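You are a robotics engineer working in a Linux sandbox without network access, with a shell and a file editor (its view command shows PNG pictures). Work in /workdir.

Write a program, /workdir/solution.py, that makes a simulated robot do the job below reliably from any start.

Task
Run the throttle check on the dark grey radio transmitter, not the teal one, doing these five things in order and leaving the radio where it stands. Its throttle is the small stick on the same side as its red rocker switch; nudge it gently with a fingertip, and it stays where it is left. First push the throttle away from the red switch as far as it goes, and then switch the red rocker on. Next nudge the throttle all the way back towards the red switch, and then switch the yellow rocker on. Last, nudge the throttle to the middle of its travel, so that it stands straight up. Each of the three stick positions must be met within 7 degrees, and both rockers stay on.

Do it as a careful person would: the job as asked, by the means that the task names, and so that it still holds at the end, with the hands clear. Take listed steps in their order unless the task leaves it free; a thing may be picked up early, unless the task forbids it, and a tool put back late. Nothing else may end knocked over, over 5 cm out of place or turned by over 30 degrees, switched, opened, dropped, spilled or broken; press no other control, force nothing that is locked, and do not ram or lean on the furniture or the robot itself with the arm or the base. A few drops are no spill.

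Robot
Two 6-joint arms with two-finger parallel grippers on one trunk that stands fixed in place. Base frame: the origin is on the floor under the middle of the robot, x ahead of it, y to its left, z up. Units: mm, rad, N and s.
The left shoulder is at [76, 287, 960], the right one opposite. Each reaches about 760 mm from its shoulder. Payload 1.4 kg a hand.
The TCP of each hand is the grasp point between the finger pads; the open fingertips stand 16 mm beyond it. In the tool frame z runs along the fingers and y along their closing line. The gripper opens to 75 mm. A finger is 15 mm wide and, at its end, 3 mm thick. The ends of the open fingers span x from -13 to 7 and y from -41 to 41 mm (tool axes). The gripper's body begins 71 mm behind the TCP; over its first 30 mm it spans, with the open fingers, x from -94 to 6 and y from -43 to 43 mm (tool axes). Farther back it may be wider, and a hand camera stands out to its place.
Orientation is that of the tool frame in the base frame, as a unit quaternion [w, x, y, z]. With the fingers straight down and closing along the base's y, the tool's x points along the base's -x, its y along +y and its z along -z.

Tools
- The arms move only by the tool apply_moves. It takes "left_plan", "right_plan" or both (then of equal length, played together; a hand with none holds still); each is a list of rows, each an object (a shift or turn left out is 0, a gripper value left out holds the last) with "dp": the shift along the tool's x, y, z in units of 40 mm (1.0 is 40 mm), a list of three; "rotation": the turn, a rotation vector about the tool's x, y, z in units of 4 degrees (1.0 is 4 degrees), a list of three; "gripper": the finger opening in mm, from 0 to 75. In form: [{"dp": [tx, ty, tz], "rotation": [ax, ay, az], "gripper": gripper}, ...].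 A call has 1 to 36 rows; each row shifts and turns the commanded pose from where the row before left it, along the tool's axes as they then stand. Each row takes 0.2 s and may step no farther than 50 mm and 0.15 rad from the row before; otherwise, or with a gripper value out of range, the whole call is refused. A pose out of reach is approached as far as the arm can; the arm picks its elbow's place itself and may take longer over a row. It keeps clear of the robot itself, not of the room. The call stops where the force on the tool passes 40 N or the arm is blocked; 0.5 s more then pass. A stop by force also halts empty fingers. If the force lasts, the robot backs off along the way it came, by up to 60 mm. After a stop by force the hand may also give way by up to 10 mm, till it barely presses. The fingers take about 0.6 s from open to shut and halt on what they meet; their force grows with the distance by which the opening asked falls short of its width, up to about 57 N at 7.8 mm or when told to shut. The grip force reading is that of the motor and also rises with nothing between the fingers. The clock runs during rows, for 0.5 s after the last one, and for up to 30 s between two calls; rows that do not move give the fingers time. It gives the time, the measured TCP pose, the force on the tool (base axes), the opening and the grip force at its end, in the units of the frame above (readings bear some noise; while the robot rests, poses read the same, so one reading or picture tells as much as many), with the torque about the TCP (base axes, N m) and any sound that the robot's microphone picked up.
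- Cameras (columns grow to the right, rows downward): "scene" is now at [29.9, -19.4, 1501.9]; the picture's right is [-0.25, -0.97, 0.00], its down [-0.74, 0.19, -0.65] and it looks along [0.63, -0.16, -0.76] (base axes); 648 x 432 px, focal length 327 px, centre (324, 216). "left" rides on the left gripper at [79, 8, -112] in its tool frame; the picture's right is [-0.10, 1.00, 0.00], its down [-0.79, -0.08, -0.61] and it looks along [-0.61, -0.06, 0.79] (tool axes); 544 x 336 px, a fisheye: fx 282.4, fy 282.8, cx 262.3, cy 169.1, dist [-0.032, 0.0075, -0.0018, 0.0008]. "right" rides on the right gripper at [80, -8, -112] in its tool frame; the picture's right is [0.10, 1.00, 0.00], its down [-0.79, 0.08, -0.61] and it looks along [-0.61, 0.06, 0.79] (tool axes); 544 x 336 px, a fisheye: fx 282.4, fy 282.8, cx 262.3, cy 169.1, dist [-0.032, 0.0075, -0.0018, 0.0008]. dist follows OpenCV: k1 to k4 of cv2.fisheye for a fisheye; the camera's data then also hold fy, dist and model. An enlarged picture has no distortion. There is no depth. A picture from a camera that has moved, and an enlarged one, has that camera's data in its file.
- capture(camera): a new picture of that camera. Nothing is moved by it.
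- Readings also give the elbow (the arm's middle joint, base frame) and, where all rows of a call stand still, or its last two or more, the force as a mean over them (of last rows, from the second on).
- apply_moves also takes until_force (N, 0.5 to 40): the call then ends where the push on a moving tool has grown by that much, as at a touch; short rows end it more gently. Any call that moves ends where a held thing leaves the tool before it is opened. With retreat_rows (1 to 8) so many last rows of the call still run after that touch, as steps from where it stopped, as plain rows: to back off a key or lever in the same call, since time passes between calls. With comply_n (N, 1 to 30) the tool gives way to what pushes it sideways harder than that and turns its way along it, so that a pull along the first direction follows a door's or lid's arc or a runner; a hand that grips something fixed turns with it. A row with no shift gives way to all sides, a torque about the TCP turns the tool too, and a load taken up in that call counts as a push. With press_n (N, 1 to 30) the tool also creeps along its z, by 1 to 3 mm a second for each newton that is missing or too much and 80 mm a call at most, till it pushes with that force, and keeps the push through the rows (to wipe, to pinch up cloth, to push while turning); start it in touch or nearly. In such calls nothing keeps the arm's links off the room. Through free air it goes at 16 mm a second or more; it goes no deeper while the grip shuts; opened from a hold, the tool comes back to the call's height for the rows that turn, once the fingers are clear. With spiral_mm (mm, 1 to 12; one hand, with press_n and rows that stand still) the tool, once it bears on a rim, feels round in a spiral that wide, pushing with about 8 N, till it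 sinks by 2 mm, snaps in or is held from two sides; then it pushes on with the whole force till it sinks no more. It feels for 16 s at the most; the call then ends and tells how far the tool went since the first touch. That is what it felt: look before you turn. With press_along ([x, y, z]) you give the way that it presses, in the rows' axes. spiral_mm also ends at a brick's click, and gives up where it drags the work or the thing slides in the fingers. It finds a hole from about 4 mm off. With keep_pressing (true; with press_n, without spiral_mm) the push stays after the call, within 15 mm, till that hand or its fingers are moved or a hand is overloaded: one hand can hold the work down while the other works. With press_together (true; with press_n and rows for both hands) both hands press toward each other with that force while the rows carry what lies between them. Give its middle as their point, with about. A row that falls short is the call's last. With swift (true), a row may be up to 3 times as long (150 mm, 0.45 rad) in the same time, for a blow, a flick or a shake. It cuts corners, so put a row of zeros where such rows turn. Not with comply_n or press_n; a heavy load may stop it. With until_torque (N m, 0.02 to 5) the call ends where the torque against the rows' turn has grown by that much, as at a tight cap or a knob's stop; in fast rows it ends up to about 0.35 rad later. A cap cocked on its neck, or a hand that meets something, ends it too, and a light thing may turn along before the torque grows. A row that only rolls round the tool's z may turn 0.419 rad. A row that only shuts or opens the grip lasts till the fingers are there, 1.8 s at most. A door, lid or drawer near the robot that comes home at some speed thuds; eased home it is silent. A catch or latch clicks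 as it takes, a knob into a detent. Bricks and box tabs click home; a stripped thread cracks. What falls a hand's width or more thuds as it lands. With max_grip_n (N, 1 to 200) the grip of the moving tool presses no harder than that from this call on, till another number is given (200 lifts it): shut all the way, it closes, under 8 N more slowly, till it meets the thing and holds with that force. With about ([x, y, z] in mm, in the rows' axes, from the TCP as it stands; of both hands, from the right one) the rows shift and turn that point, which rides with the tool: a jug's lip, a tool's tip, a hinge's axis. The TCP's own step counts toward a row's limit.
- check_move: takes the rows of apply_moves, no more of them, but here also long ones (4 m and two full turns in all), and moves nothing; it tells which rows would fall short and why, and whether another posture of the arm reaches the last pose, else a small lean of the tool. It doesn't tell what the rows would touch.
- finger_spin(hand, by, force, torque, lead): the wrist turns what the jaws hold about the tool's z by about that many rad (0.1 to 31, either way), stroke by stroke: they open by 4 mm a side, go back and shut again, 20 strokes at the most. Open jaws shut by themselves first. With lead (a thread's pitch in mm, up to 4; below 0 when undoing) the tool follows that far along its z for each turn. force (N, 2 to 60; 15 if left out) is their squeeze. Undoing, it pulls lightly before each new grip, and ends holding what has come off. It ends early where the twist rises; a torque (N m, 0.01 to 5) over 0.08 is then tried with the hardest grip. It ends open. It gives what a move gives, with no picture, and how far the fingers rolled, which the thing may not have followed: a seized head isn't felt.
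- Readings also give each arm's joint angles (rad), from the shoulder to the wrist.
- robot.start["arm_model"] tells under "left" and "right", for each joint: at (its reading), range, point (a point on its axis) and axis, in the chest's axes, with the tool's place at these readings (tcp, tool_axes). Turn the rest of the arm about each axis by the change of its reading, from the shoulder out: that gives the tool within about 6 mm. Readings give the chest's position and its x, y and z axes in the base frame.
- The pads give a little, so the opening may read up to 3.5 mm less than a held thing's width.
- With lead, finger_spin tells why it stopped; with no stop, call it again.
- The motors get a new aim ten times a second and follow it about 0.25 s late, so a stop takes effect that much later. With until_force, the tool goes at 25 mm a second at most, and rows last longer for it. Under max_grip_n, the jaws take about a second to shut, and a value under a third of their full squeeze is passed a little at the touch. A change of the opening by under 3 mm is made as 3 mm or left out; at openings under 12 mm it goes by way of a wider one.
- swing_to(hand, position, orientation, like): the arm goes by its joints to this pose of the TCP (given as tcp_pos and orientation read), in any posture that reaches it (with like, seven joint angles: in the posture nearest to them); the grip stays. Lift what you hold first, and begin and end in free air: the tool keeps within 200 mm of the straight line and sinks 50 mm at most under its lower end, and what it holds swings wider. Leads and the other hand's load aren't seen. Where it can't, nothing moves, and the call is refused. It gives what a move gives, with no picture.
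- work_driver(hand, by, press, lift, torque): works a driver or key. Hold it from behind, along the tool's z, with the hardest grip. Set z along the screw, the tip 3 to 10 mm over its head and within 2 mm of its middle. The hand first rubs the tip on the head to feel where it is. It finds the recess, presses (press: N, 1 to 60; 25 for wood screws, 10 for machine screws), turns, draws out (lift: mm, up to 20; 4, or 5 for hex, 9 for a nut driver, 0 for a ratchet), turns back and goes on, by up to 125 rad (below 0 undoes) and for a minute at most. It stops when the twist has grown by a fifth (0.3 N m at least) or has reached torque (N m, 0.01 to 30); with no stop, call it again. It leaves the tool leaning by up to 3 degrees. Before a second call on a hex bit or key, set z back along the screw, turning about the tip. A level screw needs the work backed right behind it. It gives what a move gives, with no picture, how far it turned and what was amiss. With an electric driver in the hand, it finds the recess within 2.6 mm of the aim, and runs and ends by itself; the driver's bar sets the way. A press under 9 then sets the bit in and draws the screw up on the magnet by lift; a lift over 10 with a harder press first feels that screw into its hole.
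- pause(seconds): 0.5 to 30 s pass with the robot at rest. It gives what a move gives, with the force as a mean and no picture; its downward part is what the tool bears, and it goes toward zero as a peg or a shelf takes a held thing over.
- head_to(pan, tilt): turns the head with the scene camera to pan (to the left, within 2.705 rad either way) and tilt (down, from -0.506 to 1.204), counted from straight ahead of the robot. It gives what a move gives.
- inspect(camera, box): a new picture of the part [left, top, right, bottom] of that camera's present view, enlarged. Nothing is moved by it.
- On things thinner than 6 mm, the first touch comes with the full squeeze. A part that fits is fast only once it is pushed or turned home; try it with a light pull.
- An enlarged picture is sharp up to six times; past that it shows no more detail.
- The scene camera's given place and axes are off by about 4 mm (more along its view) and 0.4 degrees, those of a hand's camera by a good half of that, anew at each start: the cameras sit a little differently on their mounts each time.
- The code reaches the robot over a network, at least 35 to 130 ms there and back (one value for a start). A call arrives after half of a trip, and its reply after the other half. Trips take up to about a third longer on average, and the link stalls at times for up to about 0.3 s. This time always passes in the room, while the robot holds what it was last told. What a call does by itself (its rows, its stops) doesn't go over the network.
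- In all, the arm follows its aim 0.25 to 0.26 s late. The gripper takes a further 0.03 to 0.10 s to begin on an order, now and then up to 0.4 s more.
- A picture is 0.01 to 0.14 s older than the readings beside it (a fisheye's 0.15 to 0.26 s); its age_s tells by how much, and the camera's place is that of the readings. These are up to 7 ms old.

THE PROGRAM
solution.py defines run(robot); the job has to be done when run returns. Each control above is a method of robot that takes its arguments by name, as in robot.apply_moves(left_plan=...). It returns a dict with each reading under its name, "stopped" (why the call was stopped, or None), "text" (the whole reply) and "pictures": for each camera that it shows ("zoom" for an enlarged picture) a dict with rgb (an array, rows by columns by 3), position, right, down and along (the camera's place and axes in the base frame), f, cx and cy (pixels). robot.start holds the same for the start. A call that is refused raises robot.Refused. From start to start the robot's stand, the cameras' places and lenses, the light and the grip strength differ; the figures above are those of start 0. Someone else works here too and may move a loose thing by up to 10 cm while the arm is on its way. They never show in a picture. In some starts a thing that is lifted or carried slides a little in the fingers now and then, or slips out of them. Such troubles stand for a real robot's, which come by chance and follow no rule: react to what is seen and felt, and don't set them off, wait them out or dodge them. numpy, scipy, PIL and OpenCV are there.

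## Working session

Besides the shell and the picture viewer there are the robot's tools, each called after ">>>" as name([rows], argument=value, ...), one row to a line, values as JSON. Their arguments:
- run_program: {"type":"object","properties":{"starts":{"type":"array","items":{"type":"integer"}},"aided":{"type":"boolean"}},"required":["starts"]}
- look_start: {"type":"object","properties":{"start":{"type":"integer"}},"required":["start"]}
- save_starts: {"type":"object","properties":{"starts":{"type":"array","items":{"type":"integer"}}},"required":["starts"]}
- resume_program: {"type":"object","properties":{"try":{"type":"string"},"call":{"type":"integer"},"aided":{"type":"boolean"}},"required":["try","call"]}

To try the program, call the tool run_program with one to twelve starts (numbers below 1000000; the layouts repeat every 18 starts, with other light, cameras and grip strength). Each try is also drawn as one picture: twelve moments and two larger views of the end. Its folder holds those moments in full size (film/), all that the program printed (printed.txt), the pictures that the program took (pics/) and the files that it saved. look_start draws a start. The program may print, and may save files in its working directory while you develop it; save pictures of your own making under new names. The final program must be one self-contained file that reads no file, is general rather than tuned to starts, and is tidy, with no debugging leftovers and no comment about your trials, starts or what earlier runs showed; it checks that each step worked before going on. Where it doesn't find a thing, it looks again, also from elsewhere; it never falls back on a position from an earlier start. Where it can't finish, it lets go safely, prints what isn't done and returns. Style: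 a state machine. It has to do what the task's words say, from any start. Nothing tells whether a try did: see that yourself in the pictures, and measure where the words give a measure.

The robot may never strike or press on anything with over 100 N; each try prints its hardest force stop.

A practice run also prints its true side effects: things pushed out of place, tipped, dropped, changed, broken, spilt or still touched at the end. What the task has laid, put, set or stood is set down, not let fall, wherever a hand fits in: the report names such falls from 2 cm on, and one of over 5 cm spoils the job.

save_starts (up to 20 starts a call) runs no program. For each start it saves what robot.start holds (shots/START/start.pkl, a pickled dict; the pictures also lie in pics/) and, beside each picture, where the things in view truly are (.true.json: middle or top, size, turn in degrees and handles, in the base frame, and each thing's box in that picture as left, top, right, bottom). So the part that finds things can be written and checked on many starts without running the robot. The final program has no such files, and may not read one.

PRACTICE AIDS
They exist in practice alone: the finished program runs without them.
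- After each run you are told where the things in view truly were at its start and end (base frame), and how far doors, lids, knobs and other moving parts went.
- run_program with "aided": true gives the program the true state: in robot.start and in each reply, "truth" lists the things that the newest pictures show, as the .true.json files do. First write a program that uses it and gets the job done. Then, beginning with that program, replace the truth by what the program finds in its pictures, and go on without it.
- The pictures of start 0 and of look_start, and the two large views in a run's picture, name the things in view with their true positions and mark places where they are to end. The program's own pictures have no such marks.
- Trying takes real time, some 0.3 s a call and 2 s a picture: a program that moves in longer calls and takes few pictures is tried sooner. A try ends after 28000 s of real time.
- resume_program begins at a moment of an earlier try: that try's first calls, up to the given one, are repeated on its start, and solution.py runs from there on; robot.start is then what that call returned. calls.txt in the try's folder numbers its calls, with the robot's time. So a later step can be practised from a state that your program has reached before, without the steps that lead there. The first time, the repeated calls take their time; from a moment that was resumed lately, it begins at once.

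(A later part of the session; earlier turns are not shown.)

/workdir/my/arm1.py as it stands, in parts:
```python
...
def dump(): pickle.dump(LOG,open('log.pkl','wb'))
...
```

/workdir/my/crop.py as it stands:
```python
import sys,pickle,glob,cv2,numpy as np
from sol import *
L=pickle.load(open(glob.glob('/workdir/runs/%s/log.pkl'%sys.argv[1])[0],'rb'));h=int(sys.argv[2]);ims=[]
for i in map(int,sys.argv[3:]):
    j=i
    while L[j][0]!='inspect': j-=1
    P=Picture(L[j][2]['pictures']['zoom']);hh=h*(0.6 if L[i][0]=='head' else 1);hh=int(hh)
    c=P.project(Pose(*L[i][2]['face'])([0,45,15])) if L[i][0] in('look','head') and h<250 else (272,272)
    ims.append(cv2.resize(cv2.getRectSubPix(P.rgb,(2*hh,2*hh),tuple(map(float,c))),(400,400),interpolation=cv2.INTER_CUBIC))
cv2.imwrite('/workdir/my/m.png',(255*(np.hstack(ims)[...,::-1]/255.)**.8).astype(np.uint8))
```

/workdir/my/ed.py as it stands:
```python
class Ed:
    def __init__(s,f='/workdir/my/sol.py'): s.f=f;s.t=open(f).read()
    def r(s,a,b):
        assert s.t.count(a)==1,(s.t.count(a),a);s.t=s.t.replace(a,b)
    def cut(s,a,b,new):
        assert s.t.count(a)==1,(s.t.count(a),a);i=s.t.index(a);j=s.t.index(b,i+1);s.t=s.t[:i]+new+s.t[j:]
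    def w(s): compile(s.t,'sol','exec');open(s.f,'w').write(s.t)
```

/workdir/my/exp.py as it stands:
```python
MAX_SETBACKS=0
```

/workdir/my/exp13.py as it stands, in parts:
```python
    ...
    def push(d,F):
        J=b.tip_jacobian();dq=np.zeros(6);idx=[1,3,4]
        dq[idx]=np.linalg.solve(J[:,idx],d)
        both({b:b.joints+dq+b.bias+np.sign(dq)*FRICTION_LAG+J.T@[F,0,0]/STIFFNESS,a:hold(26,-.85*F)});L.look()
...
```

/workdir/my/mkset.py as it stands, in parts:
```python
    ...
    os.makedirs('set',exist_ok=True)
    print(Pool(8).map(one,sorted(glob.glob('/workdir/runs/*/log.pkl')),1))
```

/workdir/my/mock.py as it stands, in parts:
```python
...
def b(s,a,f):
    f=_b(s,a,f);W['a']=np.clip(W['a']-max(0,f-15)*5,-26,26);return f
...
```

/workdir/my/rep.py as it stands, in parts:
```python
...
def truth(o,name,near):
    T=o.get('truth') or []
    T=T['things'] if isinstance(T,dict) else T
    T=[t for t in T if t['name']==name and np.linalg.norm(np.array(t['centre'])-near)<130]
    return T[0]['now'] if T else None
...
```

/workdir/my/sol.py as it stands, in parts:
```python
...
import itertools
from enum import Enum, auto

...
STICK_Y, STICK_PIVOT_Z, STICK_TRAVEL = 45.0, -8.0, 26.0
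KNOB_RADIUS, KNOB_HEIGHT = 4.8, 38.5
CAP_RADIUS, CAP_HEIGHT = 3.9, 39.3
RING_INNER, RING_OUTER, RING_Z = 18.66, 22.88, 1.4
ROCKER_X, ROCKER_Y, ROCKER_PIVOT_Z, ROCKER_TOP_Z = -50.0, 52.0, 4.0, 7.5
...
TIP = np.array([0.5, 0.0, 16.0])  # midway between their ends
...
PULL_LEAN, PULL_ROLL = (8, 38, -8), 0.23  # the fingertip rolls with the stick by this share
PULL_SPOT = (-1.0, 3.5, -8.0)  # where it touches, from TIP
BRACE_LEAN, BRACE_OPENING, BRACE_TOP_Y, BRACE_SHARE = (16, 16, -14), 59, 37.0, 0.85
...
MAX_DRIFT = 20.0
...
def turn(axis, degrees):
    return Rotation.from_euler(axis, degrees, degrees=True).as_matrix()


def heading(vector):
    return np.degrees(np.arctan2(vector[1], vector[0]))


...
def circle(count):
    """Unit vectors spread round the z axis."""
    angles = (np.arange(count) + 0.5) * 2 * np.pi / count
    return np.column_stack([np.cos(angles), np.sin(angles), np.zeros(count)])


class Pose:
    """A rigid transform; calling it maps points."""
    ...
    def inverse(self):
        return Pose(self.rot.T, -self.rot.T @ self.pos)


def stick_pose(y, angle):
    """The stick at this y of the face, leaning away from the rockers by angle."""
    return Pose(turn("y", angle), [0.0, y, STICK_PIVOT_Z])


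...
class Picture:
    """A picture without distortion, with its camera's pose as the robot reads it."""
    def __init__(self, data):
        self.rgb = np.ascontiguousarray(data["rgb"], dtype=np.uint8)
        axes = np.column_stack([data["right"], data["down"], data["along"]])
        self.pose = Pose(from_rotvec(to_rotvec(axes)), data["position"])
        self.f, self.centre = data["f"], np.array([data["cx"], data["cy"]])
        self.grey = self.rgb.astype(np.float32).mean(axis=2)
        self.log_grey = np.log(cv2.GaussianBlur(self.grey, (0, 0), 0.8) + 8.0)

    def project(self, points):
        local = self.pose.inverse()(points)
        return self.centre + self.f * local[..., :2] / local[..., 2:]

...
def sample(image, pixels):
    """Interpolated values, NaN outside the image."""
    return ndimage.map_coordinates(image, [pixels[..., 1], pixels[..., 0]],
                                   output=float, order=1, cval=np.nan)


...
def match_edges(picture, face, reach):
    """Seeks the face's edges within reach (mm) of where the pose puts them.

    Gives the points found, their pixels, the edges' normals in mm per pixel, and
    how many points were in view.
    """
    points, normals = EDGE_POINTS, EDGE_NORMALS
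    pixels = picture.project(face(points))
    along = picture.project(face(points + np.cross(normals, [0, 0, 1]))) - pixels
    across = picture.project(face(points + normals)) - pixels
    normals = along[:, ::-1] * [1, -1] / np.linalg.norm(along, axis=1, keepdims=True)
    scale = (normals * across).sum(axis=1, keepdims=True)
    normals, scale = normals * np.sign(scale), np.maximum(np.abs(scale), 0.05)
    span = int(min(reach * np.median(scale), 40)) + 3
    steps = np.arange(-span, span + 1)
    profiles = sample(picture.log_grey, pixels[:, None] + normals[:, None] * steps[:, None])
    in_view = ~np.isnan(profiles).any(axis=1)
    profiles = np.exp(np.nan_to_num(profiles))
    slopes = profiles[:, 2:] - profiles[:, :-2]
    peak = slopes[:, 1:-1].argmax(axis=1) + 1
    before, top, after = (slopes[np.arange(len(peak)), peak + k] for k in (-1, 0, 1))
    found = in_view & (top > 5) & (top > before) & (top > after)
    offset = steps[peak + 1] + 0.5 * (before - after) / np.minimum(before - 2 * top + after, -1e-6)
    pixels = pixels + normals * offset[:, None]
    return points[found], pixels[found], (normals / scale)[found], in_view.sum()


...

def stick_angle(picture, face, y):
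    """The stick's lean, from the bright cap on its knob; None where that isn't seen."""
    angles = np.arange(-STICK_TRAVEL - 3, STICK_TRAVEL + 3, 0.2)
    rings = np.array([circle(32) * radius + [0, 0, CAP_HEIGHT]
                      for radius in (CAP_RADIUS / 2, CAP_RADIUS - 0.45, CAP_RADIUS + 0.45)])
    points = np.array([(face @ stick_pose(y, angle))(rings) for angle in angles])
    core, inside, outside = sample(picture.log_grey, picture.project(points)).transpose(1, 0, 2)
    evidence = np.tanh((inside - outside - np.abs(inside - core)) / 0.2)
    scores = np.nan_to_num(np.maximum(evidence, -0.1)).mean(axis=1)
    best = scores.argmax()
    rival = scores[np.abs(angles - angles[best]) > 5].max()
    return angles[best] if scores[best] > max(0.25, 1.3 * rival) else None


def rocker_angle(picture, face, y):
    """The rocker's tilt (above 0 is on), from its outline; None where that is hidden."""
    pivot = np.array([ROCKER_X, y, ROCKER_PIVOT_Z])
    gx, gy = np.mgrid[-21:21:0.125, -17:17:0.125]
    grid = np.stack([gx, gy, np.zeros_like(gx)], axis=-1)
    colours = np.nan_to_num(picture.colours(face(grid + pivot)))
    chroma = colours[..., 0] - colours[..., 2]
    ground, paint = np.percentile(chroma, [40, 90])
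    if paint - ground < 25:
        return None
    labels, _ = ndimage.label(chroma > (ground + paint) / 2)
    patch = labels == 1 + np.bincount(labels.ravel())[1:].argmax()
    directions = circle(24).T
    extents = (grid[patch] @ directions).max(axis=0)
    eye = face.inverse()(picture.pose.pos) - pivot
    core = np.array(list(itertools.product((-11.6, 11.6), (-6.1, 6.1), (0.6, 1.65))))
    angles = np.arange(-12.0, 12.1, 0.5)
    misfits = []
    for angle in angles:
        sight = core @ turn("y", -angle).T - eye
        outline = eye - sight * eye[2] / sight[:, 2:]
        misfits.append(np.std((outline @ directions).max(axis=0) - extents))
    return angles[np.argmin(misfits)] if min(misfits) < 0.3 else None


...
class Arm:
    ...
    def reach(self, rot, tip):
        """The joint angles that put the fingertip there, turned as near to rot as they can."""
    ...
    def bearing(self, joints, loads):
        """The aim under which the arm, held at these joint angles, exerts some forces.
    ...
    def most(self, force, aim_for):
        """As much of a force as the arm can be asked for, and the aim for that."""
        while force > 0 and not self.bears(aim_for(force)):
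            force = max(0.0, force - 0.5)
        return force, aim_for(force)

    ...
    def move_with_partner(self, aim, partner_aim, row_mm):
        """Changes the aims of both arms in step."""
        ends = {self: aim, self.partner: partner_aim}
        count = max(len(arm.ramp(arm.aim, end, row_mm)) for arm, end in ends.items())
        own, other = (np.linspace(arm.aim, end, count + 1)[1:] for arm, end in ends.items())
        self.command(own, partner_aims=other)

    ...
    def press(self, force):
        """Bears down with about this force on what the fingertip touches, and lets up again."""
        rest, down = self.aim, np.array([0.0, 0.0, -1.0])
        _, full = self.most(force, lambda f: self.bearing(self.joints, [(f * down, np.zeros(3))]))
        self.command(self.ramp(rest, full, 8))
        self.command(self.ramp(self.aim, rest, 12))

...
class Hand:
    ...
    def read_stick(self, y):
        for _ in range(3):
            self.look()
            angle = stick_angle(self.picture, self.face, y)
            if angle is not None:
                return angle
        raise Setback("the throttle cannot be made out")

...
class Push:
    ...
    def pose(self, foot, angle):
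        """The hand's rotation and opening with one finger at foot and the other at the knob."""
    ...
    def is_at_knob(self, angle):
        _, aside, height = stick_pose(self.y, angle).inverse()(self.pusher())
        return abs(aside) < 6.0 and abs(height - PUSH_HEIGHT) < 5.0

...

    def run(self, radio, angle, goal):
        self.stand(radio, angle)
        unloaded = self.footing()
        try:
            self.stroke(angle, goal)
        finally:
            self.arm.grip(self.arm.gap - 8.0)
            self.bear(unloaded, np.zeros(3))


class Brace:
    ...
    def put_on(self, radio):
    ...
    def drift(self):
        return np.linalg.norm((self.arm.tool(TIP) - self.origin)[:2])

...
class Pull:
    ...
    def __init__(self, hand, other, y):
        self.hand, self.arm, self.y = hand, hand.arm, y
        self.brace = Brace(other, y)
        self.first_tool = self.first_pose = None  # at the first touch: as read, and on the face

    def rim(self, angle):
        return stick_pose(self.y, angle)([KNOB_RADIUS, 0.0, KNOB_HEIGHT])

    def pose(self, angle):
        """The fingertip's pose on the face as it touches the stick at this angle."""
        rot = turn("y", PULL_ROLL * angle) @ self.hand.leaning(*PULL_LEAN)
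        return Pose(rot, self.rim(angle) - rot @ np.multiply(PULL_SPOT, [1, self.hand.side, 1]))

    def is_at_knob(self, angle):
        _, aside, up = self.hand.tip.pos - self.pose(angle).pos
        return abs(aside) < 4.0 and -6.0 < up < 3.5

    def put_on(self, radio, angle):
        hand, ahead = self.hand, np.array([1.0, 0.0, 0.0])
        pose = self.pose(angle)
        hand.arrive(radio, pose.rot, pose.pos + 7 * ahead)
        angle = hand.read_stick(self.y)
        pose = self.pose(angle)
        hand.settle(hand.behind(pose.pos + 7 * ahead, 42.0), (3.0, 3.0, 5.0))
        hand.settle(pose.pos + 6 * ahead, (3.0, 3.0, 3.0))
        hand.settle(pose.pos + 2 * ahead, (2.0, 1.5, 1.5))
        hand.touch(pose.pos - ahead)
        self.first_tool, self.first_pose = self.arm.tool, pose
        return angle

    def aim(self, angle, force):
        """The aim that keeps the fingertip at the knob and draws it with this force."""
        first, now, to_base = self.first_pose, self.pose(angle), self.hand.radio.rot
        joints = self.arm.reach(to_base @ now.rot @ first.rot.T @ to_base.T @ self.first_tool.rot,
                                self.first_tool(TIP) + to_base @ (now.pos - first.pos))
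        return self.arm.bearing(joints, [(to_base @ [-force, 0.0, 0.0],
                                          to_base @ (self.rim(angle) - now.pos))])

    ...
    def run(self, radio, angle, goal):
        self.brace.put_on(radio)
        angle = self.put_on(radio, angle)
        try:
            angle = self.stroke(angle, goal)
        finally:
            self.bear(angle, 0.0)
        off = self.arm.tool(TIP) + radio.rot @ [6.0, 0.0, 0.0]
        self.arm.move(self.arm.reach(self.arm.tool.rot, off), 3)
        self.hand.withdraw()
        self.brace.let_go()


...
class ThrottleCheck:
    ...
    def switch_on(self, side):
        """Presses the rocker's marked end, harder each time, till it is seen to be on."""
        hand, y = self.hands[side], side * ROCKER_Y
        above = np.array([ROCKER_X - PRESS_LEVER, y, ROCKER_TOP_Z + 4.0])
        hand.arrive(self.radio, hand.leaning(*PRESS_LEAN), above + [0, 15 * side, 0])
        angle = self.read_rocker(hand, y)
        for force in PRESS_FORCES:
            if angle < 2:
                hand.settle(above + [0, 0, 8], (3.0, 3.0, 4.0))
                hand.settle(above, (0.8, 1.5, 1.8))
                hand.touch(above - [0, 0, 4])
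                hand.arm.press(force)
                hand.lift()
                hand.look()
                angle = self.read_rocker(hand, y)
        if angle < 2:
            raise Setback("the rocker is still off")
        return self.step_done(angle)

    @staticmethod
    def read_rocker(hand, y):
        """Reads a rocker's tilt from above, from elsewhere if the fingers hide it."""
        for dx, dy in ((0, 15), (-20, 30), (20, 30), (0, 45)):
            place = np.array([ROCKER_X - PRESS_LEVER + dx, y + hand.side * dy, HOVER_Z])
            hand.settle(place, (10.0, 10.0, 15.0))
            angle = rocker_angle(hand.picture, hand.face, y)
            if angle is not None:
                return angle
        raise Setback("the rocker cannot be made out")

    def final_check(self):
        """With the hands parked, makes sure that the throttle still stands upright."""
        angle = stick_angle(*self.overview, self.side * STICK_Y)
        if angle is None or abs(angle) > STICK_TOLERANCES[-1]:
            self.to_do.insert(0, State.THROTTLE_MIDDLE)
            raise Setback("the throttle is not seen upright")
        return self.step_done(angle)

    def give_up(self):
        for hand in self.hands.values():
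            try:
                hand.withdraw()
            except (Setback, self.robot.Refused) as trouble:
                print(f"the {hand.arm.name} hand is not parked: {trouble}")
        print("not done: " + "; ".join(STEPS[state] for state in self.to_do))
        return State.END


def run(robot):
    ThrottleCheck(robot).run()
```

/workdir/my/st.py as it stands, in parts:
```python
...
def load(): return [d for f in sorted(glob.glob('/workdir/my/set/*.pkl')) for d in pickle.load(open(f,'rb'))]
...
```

```bash
cd /workdir/my && cat > st2.py <<'E'
import sys,time
from st import *
SHAFT_RADIUS,KNOB_FOOT=1.8,27.0
def stick_outline(eye):
    up=np.array([0.,0.,1.]);rim=circle(24)@turn("z",heading(eye)-90).T
    side=turn("z",heading(eye))[:,1]
    lines=[s*r*side+h*up for s in(1,-1) for r,hs in((KNOB_RADIUS,np.linspace(KNOB_FOOT+1,KNOB_HEIGHT-1,6)),(SHAFT_RADIUS,np.linspace(12,22,4))) for h in hs]
    pts=np.vstack([rim*CAP_RADIUS+CAP_HEIGHT*up,rim[12:]*KNOB_RADIUS+KNOB_HEIGHT*up,rim[:12]*KNOB_RADIUS+KNOB_FOOT*up,lines])
    return pts,np.vstack([np.cross(up,np.vstack([rim,rim[12:],rim[:12]])),[up]*len(lines)])
A=np.arange(-29,29,.25)
def feats(d):
    P=Picture(d['pic']);F=Pose(*d['face']);pix=[]
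    for a in A:
        S=F@stick_pose(45,a);p,t=stick_outline(S.inverse()(P.pose.pos));pix.append(P.project(S([p,p+.1*t])))
    pix=np.array(pix);t=pix[:,1]-pix[:,0];t/=np.linalg.norm(t,axis=-1,keepdims=True);n=t[...,::-1]*[1,-1];p=pix[:,0]
    g=cv2.GaussianBlur(P.grey,(0,0),.8)
    return np.array([sample(g,p+k*n) for k in range(-3,4)]+[sample(g,p+t)-sample(g,p-t)],np.float32),stick_angle(P,F,45)
if __name__=='__main__':
    from multiprocessing import Pool
    D=[d for d in load() if d['a'] is not None];D=[d for i,d in enumerate(D) if abs(d['a']+13)>1.5 or i%3==0 or d['cam']=='scene']
    pickle.dump([(d['id'],d['cam'],d['a'],*x) for d,x in zip(D,Pool(2).map(feats,D))],open('feats.pkl','wb'))
E
time python3 st2.py; cat > st3.py <<'E'
import pickle,numpy as np
X=pickle.load(open('feats.pkl','rb'));A=np.arange(-29,29,.25)
def rep(name,fn,show=0):
    R=[]
    for id,c,a,f,old in X:
        s=fn(f);b=s.argmax();R.append((A[b]-a,s[b],s[b]-s[np.abs(A-A[b])>4].max()))
    R=np.array(R);bad=np.abs(R[:,0])>2.5
    print(name,'n',len(R),'bad',bad.sum(),'rms %.2f'%R[~bad,0].std(),'good score',np.percentile(R[~bad,1],[1,5,50]).round(2),'margin',np.percentile(R[~bad,2],[1,5,50]).round(2),'bad',R[bad,1:].max(0).round(2) if bad.any() else '', 'lost',(R[~bad,2]<R[bad,2].max()).sum() if bad.any() else 0)
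    if show:
        for i in np.argsort(R[:,2])[:show]: print(X[i][:3],R[i].round(2),X[i][4])
        for i in np.nonzero(bad)[0][:show]: print('B',X[i][:3],R[i].round(2),X[i][4])
def mk(eps,rel,kt,kn,fl):
    def fn(f):
        ac=np.abs(f[4]-f[2]);nb=(np.abs(f[6]-f[4])+np.abs(f[2]-f[0]))/2
        return np.nan_to_num(np.maximum((ac-kt*np.abs(f[7])-kn*nb)/(ac+np.abs(f[7])+eps+rel*f[3]),fl)).mean(1)
    return fn
if __name__=='__main__':
  print('old none',sum(x[4] is None for x in X),'bad',sum(x[4] is not None and abs(x[4]-x[2])>2.5 for x in X))
  for p in[(3,0,1,0,-1),(3,0,1,0,0),(6,0,1,0,0),(3,0,2,0,0),(3,0,1,1,0),(6,0,1,1,0),(3,0,1,.5,0),(3,0,2,.5,0),(6,0,2,.5,0),(1.5,0,1,1,0),(3,0,.5,1,0),(3,0,1,1,-.2)]: rep(p,mk(*p))
E
python3 st3.py
```

```text
old none 67 bad 7
(3, 0, 1, 0, -1) n 249 bad 9 rms 0.67 good score [0.15 0.25 0.48] margin [0.01 0.05 0.32] bad [0.45 0.03] lost 8
(3, 0, 1, 0, 0) n 249 bad 10 rms 0.62 good score [0.26 0.35 0.52] margin [0.01 0.05 0.27] bad [0.48 0.06] lost 18
(6, 0, 1, 0, 0) n 249 bad 8 rms 0.62 good score [0.21 0.29 0.48] margin [0.   0.05 0.26] bad [0.44 0.05] lost 13
(3, 0, 2, 0, 0) n 249 bad 11 rms 0.59 good score [0.19 0.26 0.43] margin [0.03 0.05 0.26] bad [0.42 0.05] lost 13
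(3, 0, 1, 1, 0) n 249 bad 8 rms 0.42 good score [0.09 0.12 0.21] margin [0.02 0.06 0.14] bad [0.3  0.12] lost 92
(6, 0, 1, 1, 0) n 249 bad 8 rms 0.42 good score [0.08 0.11 0.19] margin [0.02 0.05 0.13] bad [0.29 0.11] lost 93
(3, 0, 1, 0.5, 0) n 249 bad 7 rms 0.57 good score [0.12 0.2  0.33] margin [0.02 0.08 0.21] bad [0.38 0.1 ] lost 24
(3, 0, 2, 0.5, 0) n 249 bad 9 rms 0.52 good score [0.1  0.16 0.27] margin [0.04 0.07 0.19] bad [0.32 0.08] lost 20
(6, 0, 2, 0.5, 0) n 249 bad 9 rms 0.52 good score [0.09 0.14 0.25] margin [0.04 0.06 0.18] bad [0.3  0.07] lost 17
(1.5, 0, 1, 1, 0) n 249 bad 8 rms 0.43 good score [0.1  0.13 0.22] margin [0.03 0.06 0.15] bad [0.31 0.12] lost 91
(3, 0, 0.5, 1, 0) n 249 bad 7 rms 0.43 good score [0.11 0.14 0.24] margin [0.02 0.06 0.16] bad [0.35 0.13] lost 95
(3, 0, 1, 1, -0.2) n 249 bad 7 rms 0.46 good score [-0.03  0.02  0.13] margin [0.03 0.07 0.18] bad [0.24 0.15] lost 79
real	0m10.205s
user	0m15.462s
sys	0m1.004s
```

```bash
cd /workdir/my && python3 -c "
from st3 import *
rep('x',mk(4,0,1,.5,0),10)
fn=mk(4,0,1,.5,0)
for x in X:
    if x[2]>20 and x[1]!='right':
        s=fn(x[3]);b=s.argmax();print(x[1][0],A[b],s[b].round(2),(s[b]-s[np.abs(A-A[b])>4].max()).round(2),end=' | ')
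"
```

```text
x n 249 bad 7 rms 0.56 good score [0.12 0.2  0.32] margin [0.02 0.08 0.21] bad [0.37 0.1 ] lost 25
('007_start0:40', 'right', -13.0) [-16.   0.   0.] None
('007_start0:28', 'right', -13.0) [3.525e+01 1.000e-02 0.000e+00] None
('007_start0:15', 'right', -13.0) [4.075e+01 1.000e-02 1.000e-02] None
('016_start1:29', 'right', -13.0) [0.25 0.17 0.01] None
('007_start0:151', 'right', -12.4) [0.65 0.06 0.01] None
('022_start2:109', 'left', -13.0) [0.   0.1  0.01] None
('024_start0:15', 'right', -13.0) [4.175e+01 3.000e-02 2.000e-02] None
('012_start0:133', 'left', -12.1) [-0.65  0.14  0.03] None
('018_start0:15', 'right', -13.0) [4.175e+01 4.000e-02 3.000e-02] None
('024_start0:131', 'right', 26.0) [2.75 0.31 0.05] None
B ('007_start0:15', 'right', -13.0) [4.075e+01 1.000e-02 1.000e-02] None
B ('007_start0:28', 'right', -13.0) [3.525e+01 1.000e-02 0.000e+00] None
B ('007_start0:40', 'right', -13.0) [-16.   0.   0.] None
B ('018_start0:15', 'right', -13.0) [4.175e+01 4.000e-02 3.000e-02] None
B ('024_start0:15', 'right', -13.0) [4.175e+01 3.000e-02 2.000e-02] None
B ('024_start0:128', 'right', 26.0) [2.75 0.37 0.1 ] None
B ('024_start0:131', 'right', 26.0) [2.75 0.31 0.05] None
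s 28.5 0.37 0.07 | l 25.0 0.21 0.12 | l 25.75 0.21 0.12 | l 26.25 0.23 0.13 | s 28.5 0.37 0.07 | l 28.25 0.32 0.11 | l 25.75 0.28 0.13 | l 27.0 0.28 0.08 | l 27.75 0.28 0.07 | l 27.25 0.29 0.11 | l 27.5 0.28 0.09 | l 27.25 0.27 0.08 | l 28.0 0.34 0.1 | l 27.5 0.36 0.14 | s 27.75 0.4 0.12 | l 27.5 0.21 0.08 | l 26.0 0.21 0.11 | l 26.25 0.25 0.15 | l 26.25 0.25 0.15 | l 26.5 0.24 0.15 | l 26.25 0.23 0.14 | 
```

```bash
cd /workdir/my && cat > st4.py <<'E'
from st2 import *
from scipy.optimize import minimize
D=[d for d in load() if d['a'] is not None]
def sc(x,S):
    P,g,F=x;S=F@S;p,t=stick_outline(S.inverse()(P.pose.pos));p,t=P.project(S([p,p+.1*t]));t=t-p;t/=np.linalg.norm(t,axis=-1,keepdims=True);n=t[...,::-1]*[1,-1]
    f=[sample(g,p+k*n) for k in(-3,-1,1,3)];al=np.abs(sample(g,p+t)-sample(g,p-t));d=np.abs(np.diff(f,axis=0))
    return np.nan_to_num(np.maximum((d[1]-al-(d[0]+d[2])/4)/(d[1]+al+4),0)).mean()
for lo,hi,k in((-27,-24,1),(-13.1,-12.9,20),(-6,10,1),(25,27,1)):
    X=[((P:=Picture(d['pic']),cv2.GaussianBlur(P.grey,(0,0),.8),Pose(*d['face'])),d['a']) for d in [d for d in D if lo<d['a']<hi][::k]]
    r=minimize(lambda v:-np.mean([sc(x,Pose(np.eye(3),v)@stick_pose(45,a)) for x,a in X]),np.zeros(3),method='Nelder-Mead',options=dict(initial_simplex=np.vstack([np.zeros(3),.5*np.eye(3)]),xatol=.03,fatol=1e-3))
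    print(lo,len(X),r.x.round(2),-r.fun.round(2))
E
python3 st4.py
```

```text
-27 10 [-0.46  0.14  0.25] 0.28
-13.1 15 [-0.25  0.07  0.23] 0.31
-6 9 [-1.82  0.63  1.84] 0.28
25 26 [0.25 0.05 0.39] 0.3
```

```bash
cd /workdir/my && python3 - <<'E'
from ed import *
e=Ed()
e.r('''KNOB_RADIUS, KNOB_HEIGHT = 4.8, 38.5
CAP_RADIUS, CAP_HEIGHT = 3.9, 39.3
''','''SHAFT_RADIUS, SHAFT_HEIGHT = 1.8, 27.3
KNOB_RADIUS, KNOB_HEIGHT = 4.8, 38.8
CAP_RADIUS, CAP_HEIGHT = 3.9, 39.7
''')
e.cut('def stick_angle(','def rocker_angle(','''def stick_outline(picture, stick):
    """Pixels on the outlines of a stick's cap, knob and shaft, with the outlines' directions."""
    up = np.array([0.0, 0.0, 1.0])
    facing = turn("z", heading(stick.inverse()(picture.pose.pos)) - 90)
    rim = circle(24) @ facing.T
    arcs = [(rim, CAP_RADIUS, CAP_HEIGHT), (rim[12:], KNOB_RADIUS, KNOB_HEIGHT),
            (rim[:12], KNOB_RADIUS, SHAFT_HEIGHT)]
    flanks = [(KNOB_RADIUS, np.linspace(SHAFT_HEIGHT + 1, KNOB_HEIGHT - 1, 6)),
              (SHAFT_RADIUS, np.linspace(4 - STICK_PIVOT_Z, SHAFT_HEIGHT - 5, 4))]
    sides = [side * radius * facing[:, 0] + height * up
             for side in (1, -1) for radius, heights in flanks for height in heights]
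    points = np.vstack([arc * radius + height * up for arc, radius, height in arcs] + sides)
    directions = np.vstack([np.cross(up, arc) for arc, _, _ in arcs] + [up] * len(sides))
    pixels, ahead = picture.project(stick([points, points + 0.1 * directions]))
    return pixels, (ahead - pixels) / np.linalg.norm(ahead - pixels, axis=1, keepdims=True)


def stick_angle(picture, face, y):
    """The lean at which the stick's outline fits the picture; None where none clearly does."""
    angles = np.arange(-STICK_TRAVEL - 3, STICK_TRAVEL + 3, 0.4)
    pixels, along = np.stack([stick_outline(picture, face @ stick_pose(y, angle))
                              for angle in angles], axis=1)
    across, grey = along[..., ::-1] * [1, -1], np.exp(picture.log_grey)
    profile = [sample(grey, pixels + k * across) for k in (-3, -1, 1, 3)]
    before, edge, after = np.abs(np.diff(profile, axis=0))
    askew = np.abs(sample(grey, pixels + along) - sample(grey, pixels - along))
    evidence = (edge - askew - (before + after) / 4) / (edge + askew + 4)
    scores = np.nan_to_num(np.maximum(evidence, 0)).mean(axis=1)
    best = scores.argmax()
    rival = scores[np.abs(angles - angles[best]) > 4].max()
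    if scores[best] < max(0.13, rival + 0.05):
        return None
    return np.clip(angles[best], -STICK_TRAVEL, STICK_TRAVEL)


''')
e.r("        self.log_grey = np.log(cv2.GaussianBlur(self.grey, (0, 0), 0.8) + 8.0)\n","        self.smooth = cv2.GaussianBlur(self.grey, (0, 0), 0.8)\n")
e.r("profiles = sample(picture.log_grey,","profiles = sample(picture.smooth,")
e.r("profiles = np.exp(np.nan_to_num(profiles))","profiles = np.nan_to_num(profiles)")
e.r('''    across, grey = along[..., ::-1] * [1, -1], np.exp(picture.log_grey)
''','''    across, grey = along[..., ::-1] * [1, -1], picture.smooth
''')
e.w()
E
cat > sttest.py <<'E'
import sys
from st import *
def one(d): return stick_angle(Picture(d['pic']),Pose(*d['face']),45)
if __name__=='__main__':
    from multiprocessing import Pool
    D=[d for d in load() if d['a'] is not None and d['id']>=sys.argv[1] and d['cam']!='right'];D=[d for i,d in enumerate(D) if abs(d['a']+13)>1.5 or i%3==0 or d['cam']=='scene']
    R=Pool(2).map(one,D)
    for c in('scene','left'):
        for lo,hi in((-27,-20),(-20,-6),(-6,6),(6,20),(20,27)):
            e=[None if r is None else r-d['a'] for d,r in zip(D,R) if d['cam']==c and lo<d['a']<=hi];g=[x for x in e if x is not None]
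            if e: print(c,lo,len(e),'none',len(e)-len(g),np.percentile(g or [0],[0,50,100]).round(1))
    print([d['id'] for d,r in zip(D,R) if r is None or abs(r-d['a'])>2.5][:20])
E
python3 sttest.py 0; python3 mock.py | tail -1 && cat sol.py dev.py exp.py > ../solution.py
```

```text
scene -20 25 none 0 [-1.  -0.4 -0.4]
scene 20 3 none 0 [0. 0. 0.]
left -27 10 none 0 [-0.8 -0.4  0. ]
left -20 130 none 1 [-1.1 -0.1  0.6]
left 20 18 none 0 [-0.6  0.   0. ]
['012_start0:133']
done: last look with the hands clear (+0.8 degrees)
```

>>> run_program(starts=[0], aided=true)

```text
start 0: the program ran to its end; ended at 179 s after 152 calls; force stops 1, the hardest at 40 N; side effects: none; picture: runs/025_start0/film.png
truly, at the start (base frame, mm): radio throttle stick middle [535.0, 45.0, 800.0], turned to -13.0 degrees (shut -26.0, open 26.0); radio power switch middle [492.0, 52.0, 783.0], turned to -7.0 degrees (shut -7.0, open 7.0); radio arm switch middle [492.0, -52.0, 783.0], turned to -7.0 degrees (shut -7.0, open 7.0); radio power switch middle [492.0, -248.0, 783.0], turned to -7.0 degrees (shut -7.0, open 7.0); radio roll stick middle [542.0, -45.0, 801.0], turned to 0.0 degrees (shut -26.0, open 26.0); radio throttle stick middle [529.0, -255.0, 797.0], turned to -26.0 degrees (shut -26.0, open 26.0); battery pack middle [470.0, 200.0, 759.0], turned 0.0 degrees; radio transmitter middle [533.0, 0.0, 759.0], turned -90.0 degrees; radio arm switch middle [492.0, -352.0, 783.0], turned to -7.0 degrees (shut -7.0, open 7.0); radio transmitter middle [533.0, -300.0, 759.0], turned -90.0 degrees; radio roll stick middle [542.0, -345.0, 801.0], turned to 0.0 degrees (shut -26.0, open 26.0); sign stand middle [473.0, 400.0, 781.0], turned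 -90.0 degrees; battery pack middle [610.0, 200.0, 762.0], turned -6.0 degrees
truly, at the end (base frame, mm): radio throttle stick middle [535.0, 46.0, 798.0], turned to -25.3 degrees (shut -26.0, open 26.0); radio power switch middle [498.0, 54.0, 783.0], turned to 7.0 degrees (shut -7.0, open 7.0); radio arm switch middle [496.0, -50.0, 783.0], turned to 7.0 degrees (shut -7.0, open 7.0); radio power switch middle [492.0, -248.0, 783.0], turned to -7.0 degrees (shut -7.0, open 7.0); radio arm switch middle [492.0, -352.0, 783.0], turned to -7.0 degrees (shut -7.0, open 7.0); sign stand middle [473.0, 400.0, 781.0], turned -90.0 degrees; battery pack middle [470.0, 200.0, 759.0], turned 0.0 degrees; radio throttle stick middle [529.0, -255.0, 797.0], turned to -26.0 degrees (shut -26.0, open 26.0); radio roll stick middle [542.0, -345.0, 801.0], turned to 0.0 degrees (shut -26.0, open 26.0); radio transmitter middle [533.0, -300.0, 759.0], turned -90.0 degrees; radio roll stick middle [546.0, -45.0, 801.0], turned to 0.1 degrees (shut -26.0, open 26.0); battery pack middle [610.0, 200.0, 762.0], turned -6.0 degrees
truly, parts that move: radio throttle stick turns from -26 (shut) to 26 (open) degrees: -13 at the start, -13 to 19.8 on the way, 19.8 at the end; radio power switch turns from -7 (shut) to 7 (open) degrees: -7 at the start, -7 to -7 on the way, -7 at the end; radio arm switch turns from -7 (shut) to 7 (open) degrees: -7 at the start, -7 to -7 on the way, -7 at the end; radio power switch turns from -7 (shut) to 7 (open) degrees: -7 at the start, -7 to -7 on the way, -7 at the end; radio roll stick turns from -26 (shut) to 26 (open) degrees: 0 at the start, 0 to 0 on the way, 0 at the end; radio throttle stick turns from -26 (shut) to 26 (open) degrees: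 -26 at the start, -26 to -26 on the way, -26 at the end; radio arm switch turns from -7 (shut) to 7 (open) degrees: -7 at the start, -7 to -7 on the way, -7 at the end; radio roll stick turns from -26 (shut) to 26 (open) degrees: 0 at the start, 0 to 0 on the way, 0 at the end
done: throttle pushed away from the red switch (+26.0 degrees)
done: red rocker switched on (+7.0 degrees)
done: throttle nudged back towards the red switch (-25.8 degrees)
YELLOW_ON: stopped in row 5 (right hand): the force on the tool passed its limit at 40 N (the readings are from after the stop); the commanded pose is now the measured one
not done: yellow rocker switched on; throttle nudged to the middle; last look with the hands clear
```

```bash
cd /workdir/my && python3 tr.py 025_start0 100 999 arrive settle touch switch_on; python3 - <<'E'
import pickle,numpy as np
L=pickle.load(open('/workdir/runs/025_start0/log.pkl','rb'))
for i,(n,k,o) in enumerate(L):
    if n=='apply_moves' and (i>len(L)-62 or 85<i<110):
        h='left' if 'left_plan' in k else 'right'
        if np.linalg.norm(o[h+'_force'])>7 or 'lick' in o['text']: print(i,h,o[h+'_force'],len(k[h+'_plan']),[l for l in o['text'].split('\n') if 'lick' in l or 'sound' in l])
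E
```

```text
104 l swit -65 51 69  r7  26.0 537 0 -91 0
107 l sett -61 63 63 e -2.6 -4.3 0.9 r1  26.0 537 0 -91 0
112 head  26.0 26.0 
116 r arri -77 3 62 e -15.1 -26.7 70.4 r1  26.0 537 0 -91 0
119 r sett -72 21 20 e -1.2 -0.0 -2.0 r1  26.0 537 0 -91 0
122 r sett -62 30 -4 e -0.0 -0.4 0.2 r0  26.0 537 0 -91 0
125 r touc -60 31 -8 e -2.1 0.6 1.0 r0  26.0 538 0 -91 0
128 l arri 41 78 62 e 8.8 39.1 42.1 r7  26.0 538 0 -91 0
133 l sett 29 58 39 e -2.4 1.0 -3.5 r0  26.0 538 0 -91 0
136 l sett 31 40 21 e 0.5 0.9 1.8 r0  26.0 538 0 -91 0
139 l sett 28 38 14 e 0.7 -0.5 -5.4 r4  26.0 538 0 -91 0
142 l sett 26 38 14 e -0.4 -0.5 -5.2 r1  26.0 538 1 -91 0
145 l sett 26 39 19 e -1.3 -0.0 -0.3 r3  26.0 538 1 -91 0
148 l touc 25 39 20 e 1.1 -0.0 0.2 r4  25.9 538 1 -91 0
150 bear 26.0 F2.0/2.0 dr2 off 0.1 -0.0 0.2 25.9 @538 1 -91
154 bear 26.0 F4.0/4.0 dr2 off -0.2 -0.1 0.9 25.9 @538 1 -91
158 bear 26.0 F6.0/6.0 dr2 off -0.3 -0.1 0.9 25.9 @538 1 -91
162 bear 26.0 F8.0/8.0 dr3 off -0.3 -0.1 0.9 25.9 @538 1 -91
166 bear 26.0 F10.0/10.0 dr4 off -0.4 -0.2 0.9 25.9 @538 1 -91
170 bear 26.0 F12.0/12.0 dr4 off -0.5 -0.1 0.9 25.8 @538 1 -91
174 bear 26.0 F14.0/14.0 dr5 off -0.5 -0.1 0.9 25.8 @538 1 -91
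178 bear 26.0 F16.0/16.0 dr5 off -0.6 -0.2 1.1 25.7 @538 1 -91
182 bear 25.4 F17.9/17.9 dr6 off -0.8 -0.1 1.1 24.8 @538 1 -91
186 bear 23.8 F19.7/19.7 dr7 off -0.8 -0.2 1.0 23.5 @538 1 -91
190 bear 7.8 F19.3/19.3 dr6 off -1.5 -0.3 0.6 7.3 @538 1 -91
194 bear -16.2 F17.1/17.1 dr6 off -2.6 -0.5 0.3 -16.7 @538 1 -91
198 bear -24.6 F0.0/0.0 dr2 off -3.8 -1.4 4.0 -24.9 @538 1 -91
208 head -25.8 -25.3 
215 r arri -57 -74 62 e 1.3 -6.8 50.9 r1 -25.3 538 1 -91 0
218 r sett -59 -53 18 e -0.8 -1.4 -1.9 r1 -25.3 538 1 -91 0
221 r sett -57 -52 10 e 0.6 0.3 -1.3 r5 -25.3 538 1 -91 0
224 r touc -58 -52 10 e 0.4 0.2 2.0 r5 -25.3 538 1 -91 0
226 SETBACK stopped in row 5 (right hand): the force on the tool passed its limit at 40 N (the readings are from after the stop); the commanded pose is now the me
100 left [3.5, -1.7, 7.3] 6 ['heard: click']
169 left [16.3, -1.9, -0.6] 3 []
173 left [14.4, -0.8, -0.7] 3 []
177 left [10.9, -0.8, -0.9] 3 []
181 left [17.4, -1.0, -0.3] 3 []
185 left [15.3, 0.6, 1.3] 3 []
189 left [17.7, 0.1, 0.0] 4 []
193 left [16.0, -0.9, -0.3] 4 []
222 right [-9.7, -6.1, 1.7] 2 []
225 right [0.5, 0.2, 0.4] 5 ['heard: click']
```

```bash
cd /workdir/my && python3 crop.py 025_start0 90 184 188 192 196
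```

```text
(no output)
```

View /workdir/my/m.png

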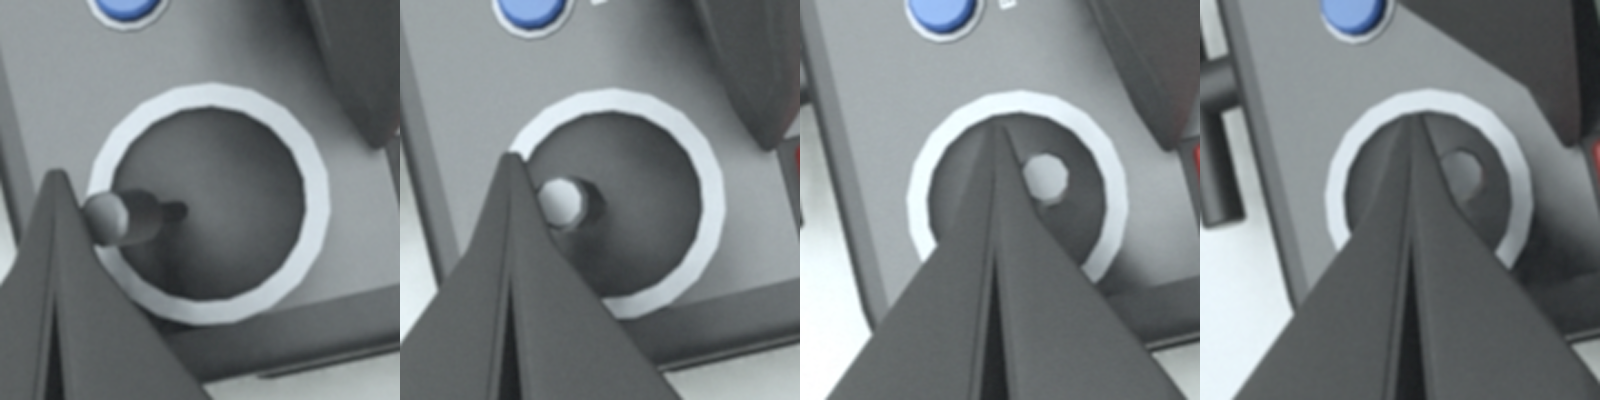

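```bash
cd /workdir/my && python3 - <<'E'
import pickle,numpy as np
np.set_printoptions(precision=2,suppress=True)
L=pickle.load(open('/workdir/runs/025_start0/log.pkl','rb'))
for i in (97,100,222,225):
    n,k,o=L[i];h='left' if 'left_plan' in k else 'right'
    print(i,[(np.round(np.array(r['dp'])*40,1).tolist()) for r in k[h+'_plan']],o[h+'_tcp_pos'],o[h+'_joint angles'],o[h+'_force'],o['clock'])
print(L[225][2]['text'][:400])
E
```

```text
97 [[1.3, 1.3, 3.4], [0.0, 0.0, 0.0]] [488.3, 43.9, 806.1] [0.473, 0.876, 0.0, 1.269, 0.878, 1.632, 1.765] [-4.5, 3.5, 1.7] 78.5
100 [[-1.9, 4.7, 4.3], [-1.8, 4.7, 4.3], [-1.8, 4.7, 4.3], [-1.8, 4.7, 4.3], [-1.7, 4.6, 4.3], [0.0, 0.0, 0.0]] [486.6, 45.3, 802.5] [0.473, 0.88, 0.0, 1.279, 0.873, 1.635, 1.765] [3.5, -1.7, 7.3] 80.3
222 [[-1.7, 1.1, 1.5], [0.0, 0.0, 0.0]] [488.1, -47.5, 802.4] [0.466, 0.927, 0.0, 1.185, 0.974, 1.627, 1.806] [-9.7, -6.1, 1.7] 171.3
225 [[-2.3, -4.6, 5.5], [-2.2, -4.5, 5.5], [-2.2, -4.5, 5.5], [-2.1, -4.5, 5.5], [0.0, 0.0, 0.0]] [488.6, -48.5, 801.5] [0.463, 0.925, 0.0, 1.192, 0.967, 1.625, 1.806] [0.5, 0.2, 0.4] 173.1
clock: 173.1
left_tcp_pos: [258.1, 298.0, 1016.5]
left_orientation: [-0.003, 0.0, 1.0, -0.001]
left_force: [-0.8, 0.2, -0.6]
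left_moment: [0.06, -0.04, 0.02]
left_finger_gap: 0.0
left_grip_force: 43.5
left_joint angles: [0.007, -0.101, 0.0, 1.777, 1.471, 1.569, 0.007]
left_elbow: [52.9, 299.9, 1223.1]
right_tcp_pos: [488.6, -48.5, 801.5]
right_orientation: [0.037, 0.623, 0.781, 0.015]
right_force:
```

```bash
cd /workdir/my && python3 - <<'E'
from ed import *
e=Ed()
e.cut('''    def aim(self, angle, force):
        """The aim that keeps''','''    def run(self, radio, angle, goal):
        self.brace''','''    @staticmethod
    def direction(angle):
        """The way to draw the knob: level, and downward once it leans away from the finger."""
        return turn("y", PULL_DIP * min(angle, 0.0)) @ [-1.0, 0.0, 0.0]

    def lever(self, angle):
        return -np.cross(self.rim(angle) - stick_pose(self.y, 0).pos, self.direction(angle))[1]

    def aim(self, angle, force):
        """The aim that keeps the fingertip at the knob and draws it with this force."""
        first, now, to_base = self.first_pose, self.pose(angle), self.hand.radio.rot
        joints = self.arm.reach(to_base @ now.rot @ first.rot.T @ to_base.T @ self.first_tool.rot,
                                self.first_tool(TIP) + to_base @ (now.pos - first.pos))
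        return self.arm.bearing(joints, [(force * to_base @ self.direction(angle),
                                          to_base @ (self.rim(angle) - now.pos))])

    def bear(self, angle, force):
        """Both hands take up the force, or as much of it as they can; gives how much that is."""
        force, aim = self.arm.most(force, lambda f: self.aim(angle, f))
        self.arm.move_with_partner(aim, self.brace.arm.most(force, self.brace.aim)[1], 6)
        return force

    def stroke(self, goal):
        force = 0.0
        for _ in range(40):
            before = self.angle
            if before - goal < 2.0 or not self.is_at_knob(before) or self.brace.drift() > MAX_DRIFT:
                break
            force = self.bear(before, force + np.clip(0.15 * (before - goal), 0.8, 2.0))
            self.angle = self.hand.read_stick(self.y)
            force *= self.lever(before) / self.lever(self.angle)
            force = max(0.0, force - min(0.15 * (before - self.angle), 2.0))

''')
e.r('''        angle = self.put_on(radio, angle)
        try:
            angle = self.stroke(angle, goal)
        finally:
            self.bear(angle, 0.0)
''','''        self.put_on(radio, angle)
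        try:
            self.stroke(goal)
        finally:
            self.bear(self.angle, 0.0)
''')
e.r('''        angle = hand.read_stick(self.y)
        pose = self.pose(angle)
''','''        self.angle = hand.read_stick(self.y)
        pose = self.pose(self.angle)
''')
e.r('''self.arm.tool, pose
        return angle
''','''self.arm.tool, pose
''')
e.r('''        self.first_tool = self.first_pose = None''','''        self.angle = None  # the stick's, as last seen
        self.first_tool = self.first_pose = None''')
e.r('''PULL_SPOT =''','''PULL_DIP = 0.55  # the force dips with the stick by this share
PULL_SPOT =''')
e.r('''                hand.arm.press(force)
''','''                with suppress(Setback):  # the rocker's snap may set off the force stop
                    hand.arm.press(force)
''')
e.r("from enum import","from contextlib import suppress\nfrom enum import")
e.w()
E
echo "MAX_SETBACKS=2" > exp.py; python3 mock.py | tail -1 && cat sol.py dev.py exp.py > ../solution.py
cat > sm.py <<'E'
import sys,pickle,glob
from rep import *
for fn in sorted(glob.glob('/workdir/runs/*/log.pkl')):
    name=fn.split('/')[-2]
    if not sys.argv[1]<=name[:3]<=sys.argv[-1 if len(sys.argv)>2 else 1]+('' if len(sys.argv)>2 else '') and not(len(sys.argv)==2 and name[:3]>=sys.argv[1]): continue
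    L=pickle.load(open(fn,'rb'));out=[];P=[];B=[];dr=0;c0=None;nl=0;ml=0;last=None
    for i,(n,k,o) in enumerate(L):
        if n=='inspect':
            pic=o
            for t in o.get('truth') or []:
                if t['name']=='radio transmitter' and t['centre'][1]>-150:
                    c0=t['centre'] if c0 is None else c0;dr=max(dr,np.linalg.norm(np.subtract(t['centre'],c0)))
        if n=='apply_moves':
            if o['stopped']: out.append('%d:STOP[%s]'%(i,o['stopped'].split(':')[1].split('(')[0][-14:]))
            if 'click' in o['text']: out.append('click%.0f'%o[('left' if 'left_plan' in k else 'right')+'_force'][2])
        if n=='look':
            key=None if o['place'] is None else tuple(o['place']);nl=nl+1 if key==last and key else 1;last=key;ml=max(ml,nl)
        if n=='push': P.append(o)
        if n=='bear': B.append(o)
        if n=='setback': out.append('%d:SB'%i)
        if n=='head' or i==len(L)-1:
            if P: out.append('push(n%d ->%.0f N%.0f slip%.0f h%.0f-%.0f y%.0f)'%(len(P),P[-1]['angle'],-P[-1]['force'][2],P[0]['foot'][0]-P[-1]['foot'][0],*[g(p['on'][2] for p in P[2:] or P) for g in(min,max)],max(abs(p['on'][1]) for p in P[2:] or P)));P=[]
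            if B: out.append('pull(n%d F%.0f up%.0f..%.0f y%.0f dr%.0f)'%(len(B),max(b['force'] for b in B),min(b['off'][2] for b in B),max(b['off'][2] for b in B),max(abs(b['off'][1]) for b in B),max(b['drift'] for b in B)));B=[]
        if n=='head': out.append('%d:H%s/%s'%(i,f(o['angle']).strip(),truth(pic,'radio throttle stick',o['face'][1])))
    print(name,'drift%.0f settle%d'%(dr,ml),' '.join(out))
E
```

```text
done: last look with the hands clear (+0.9 degrees)
```

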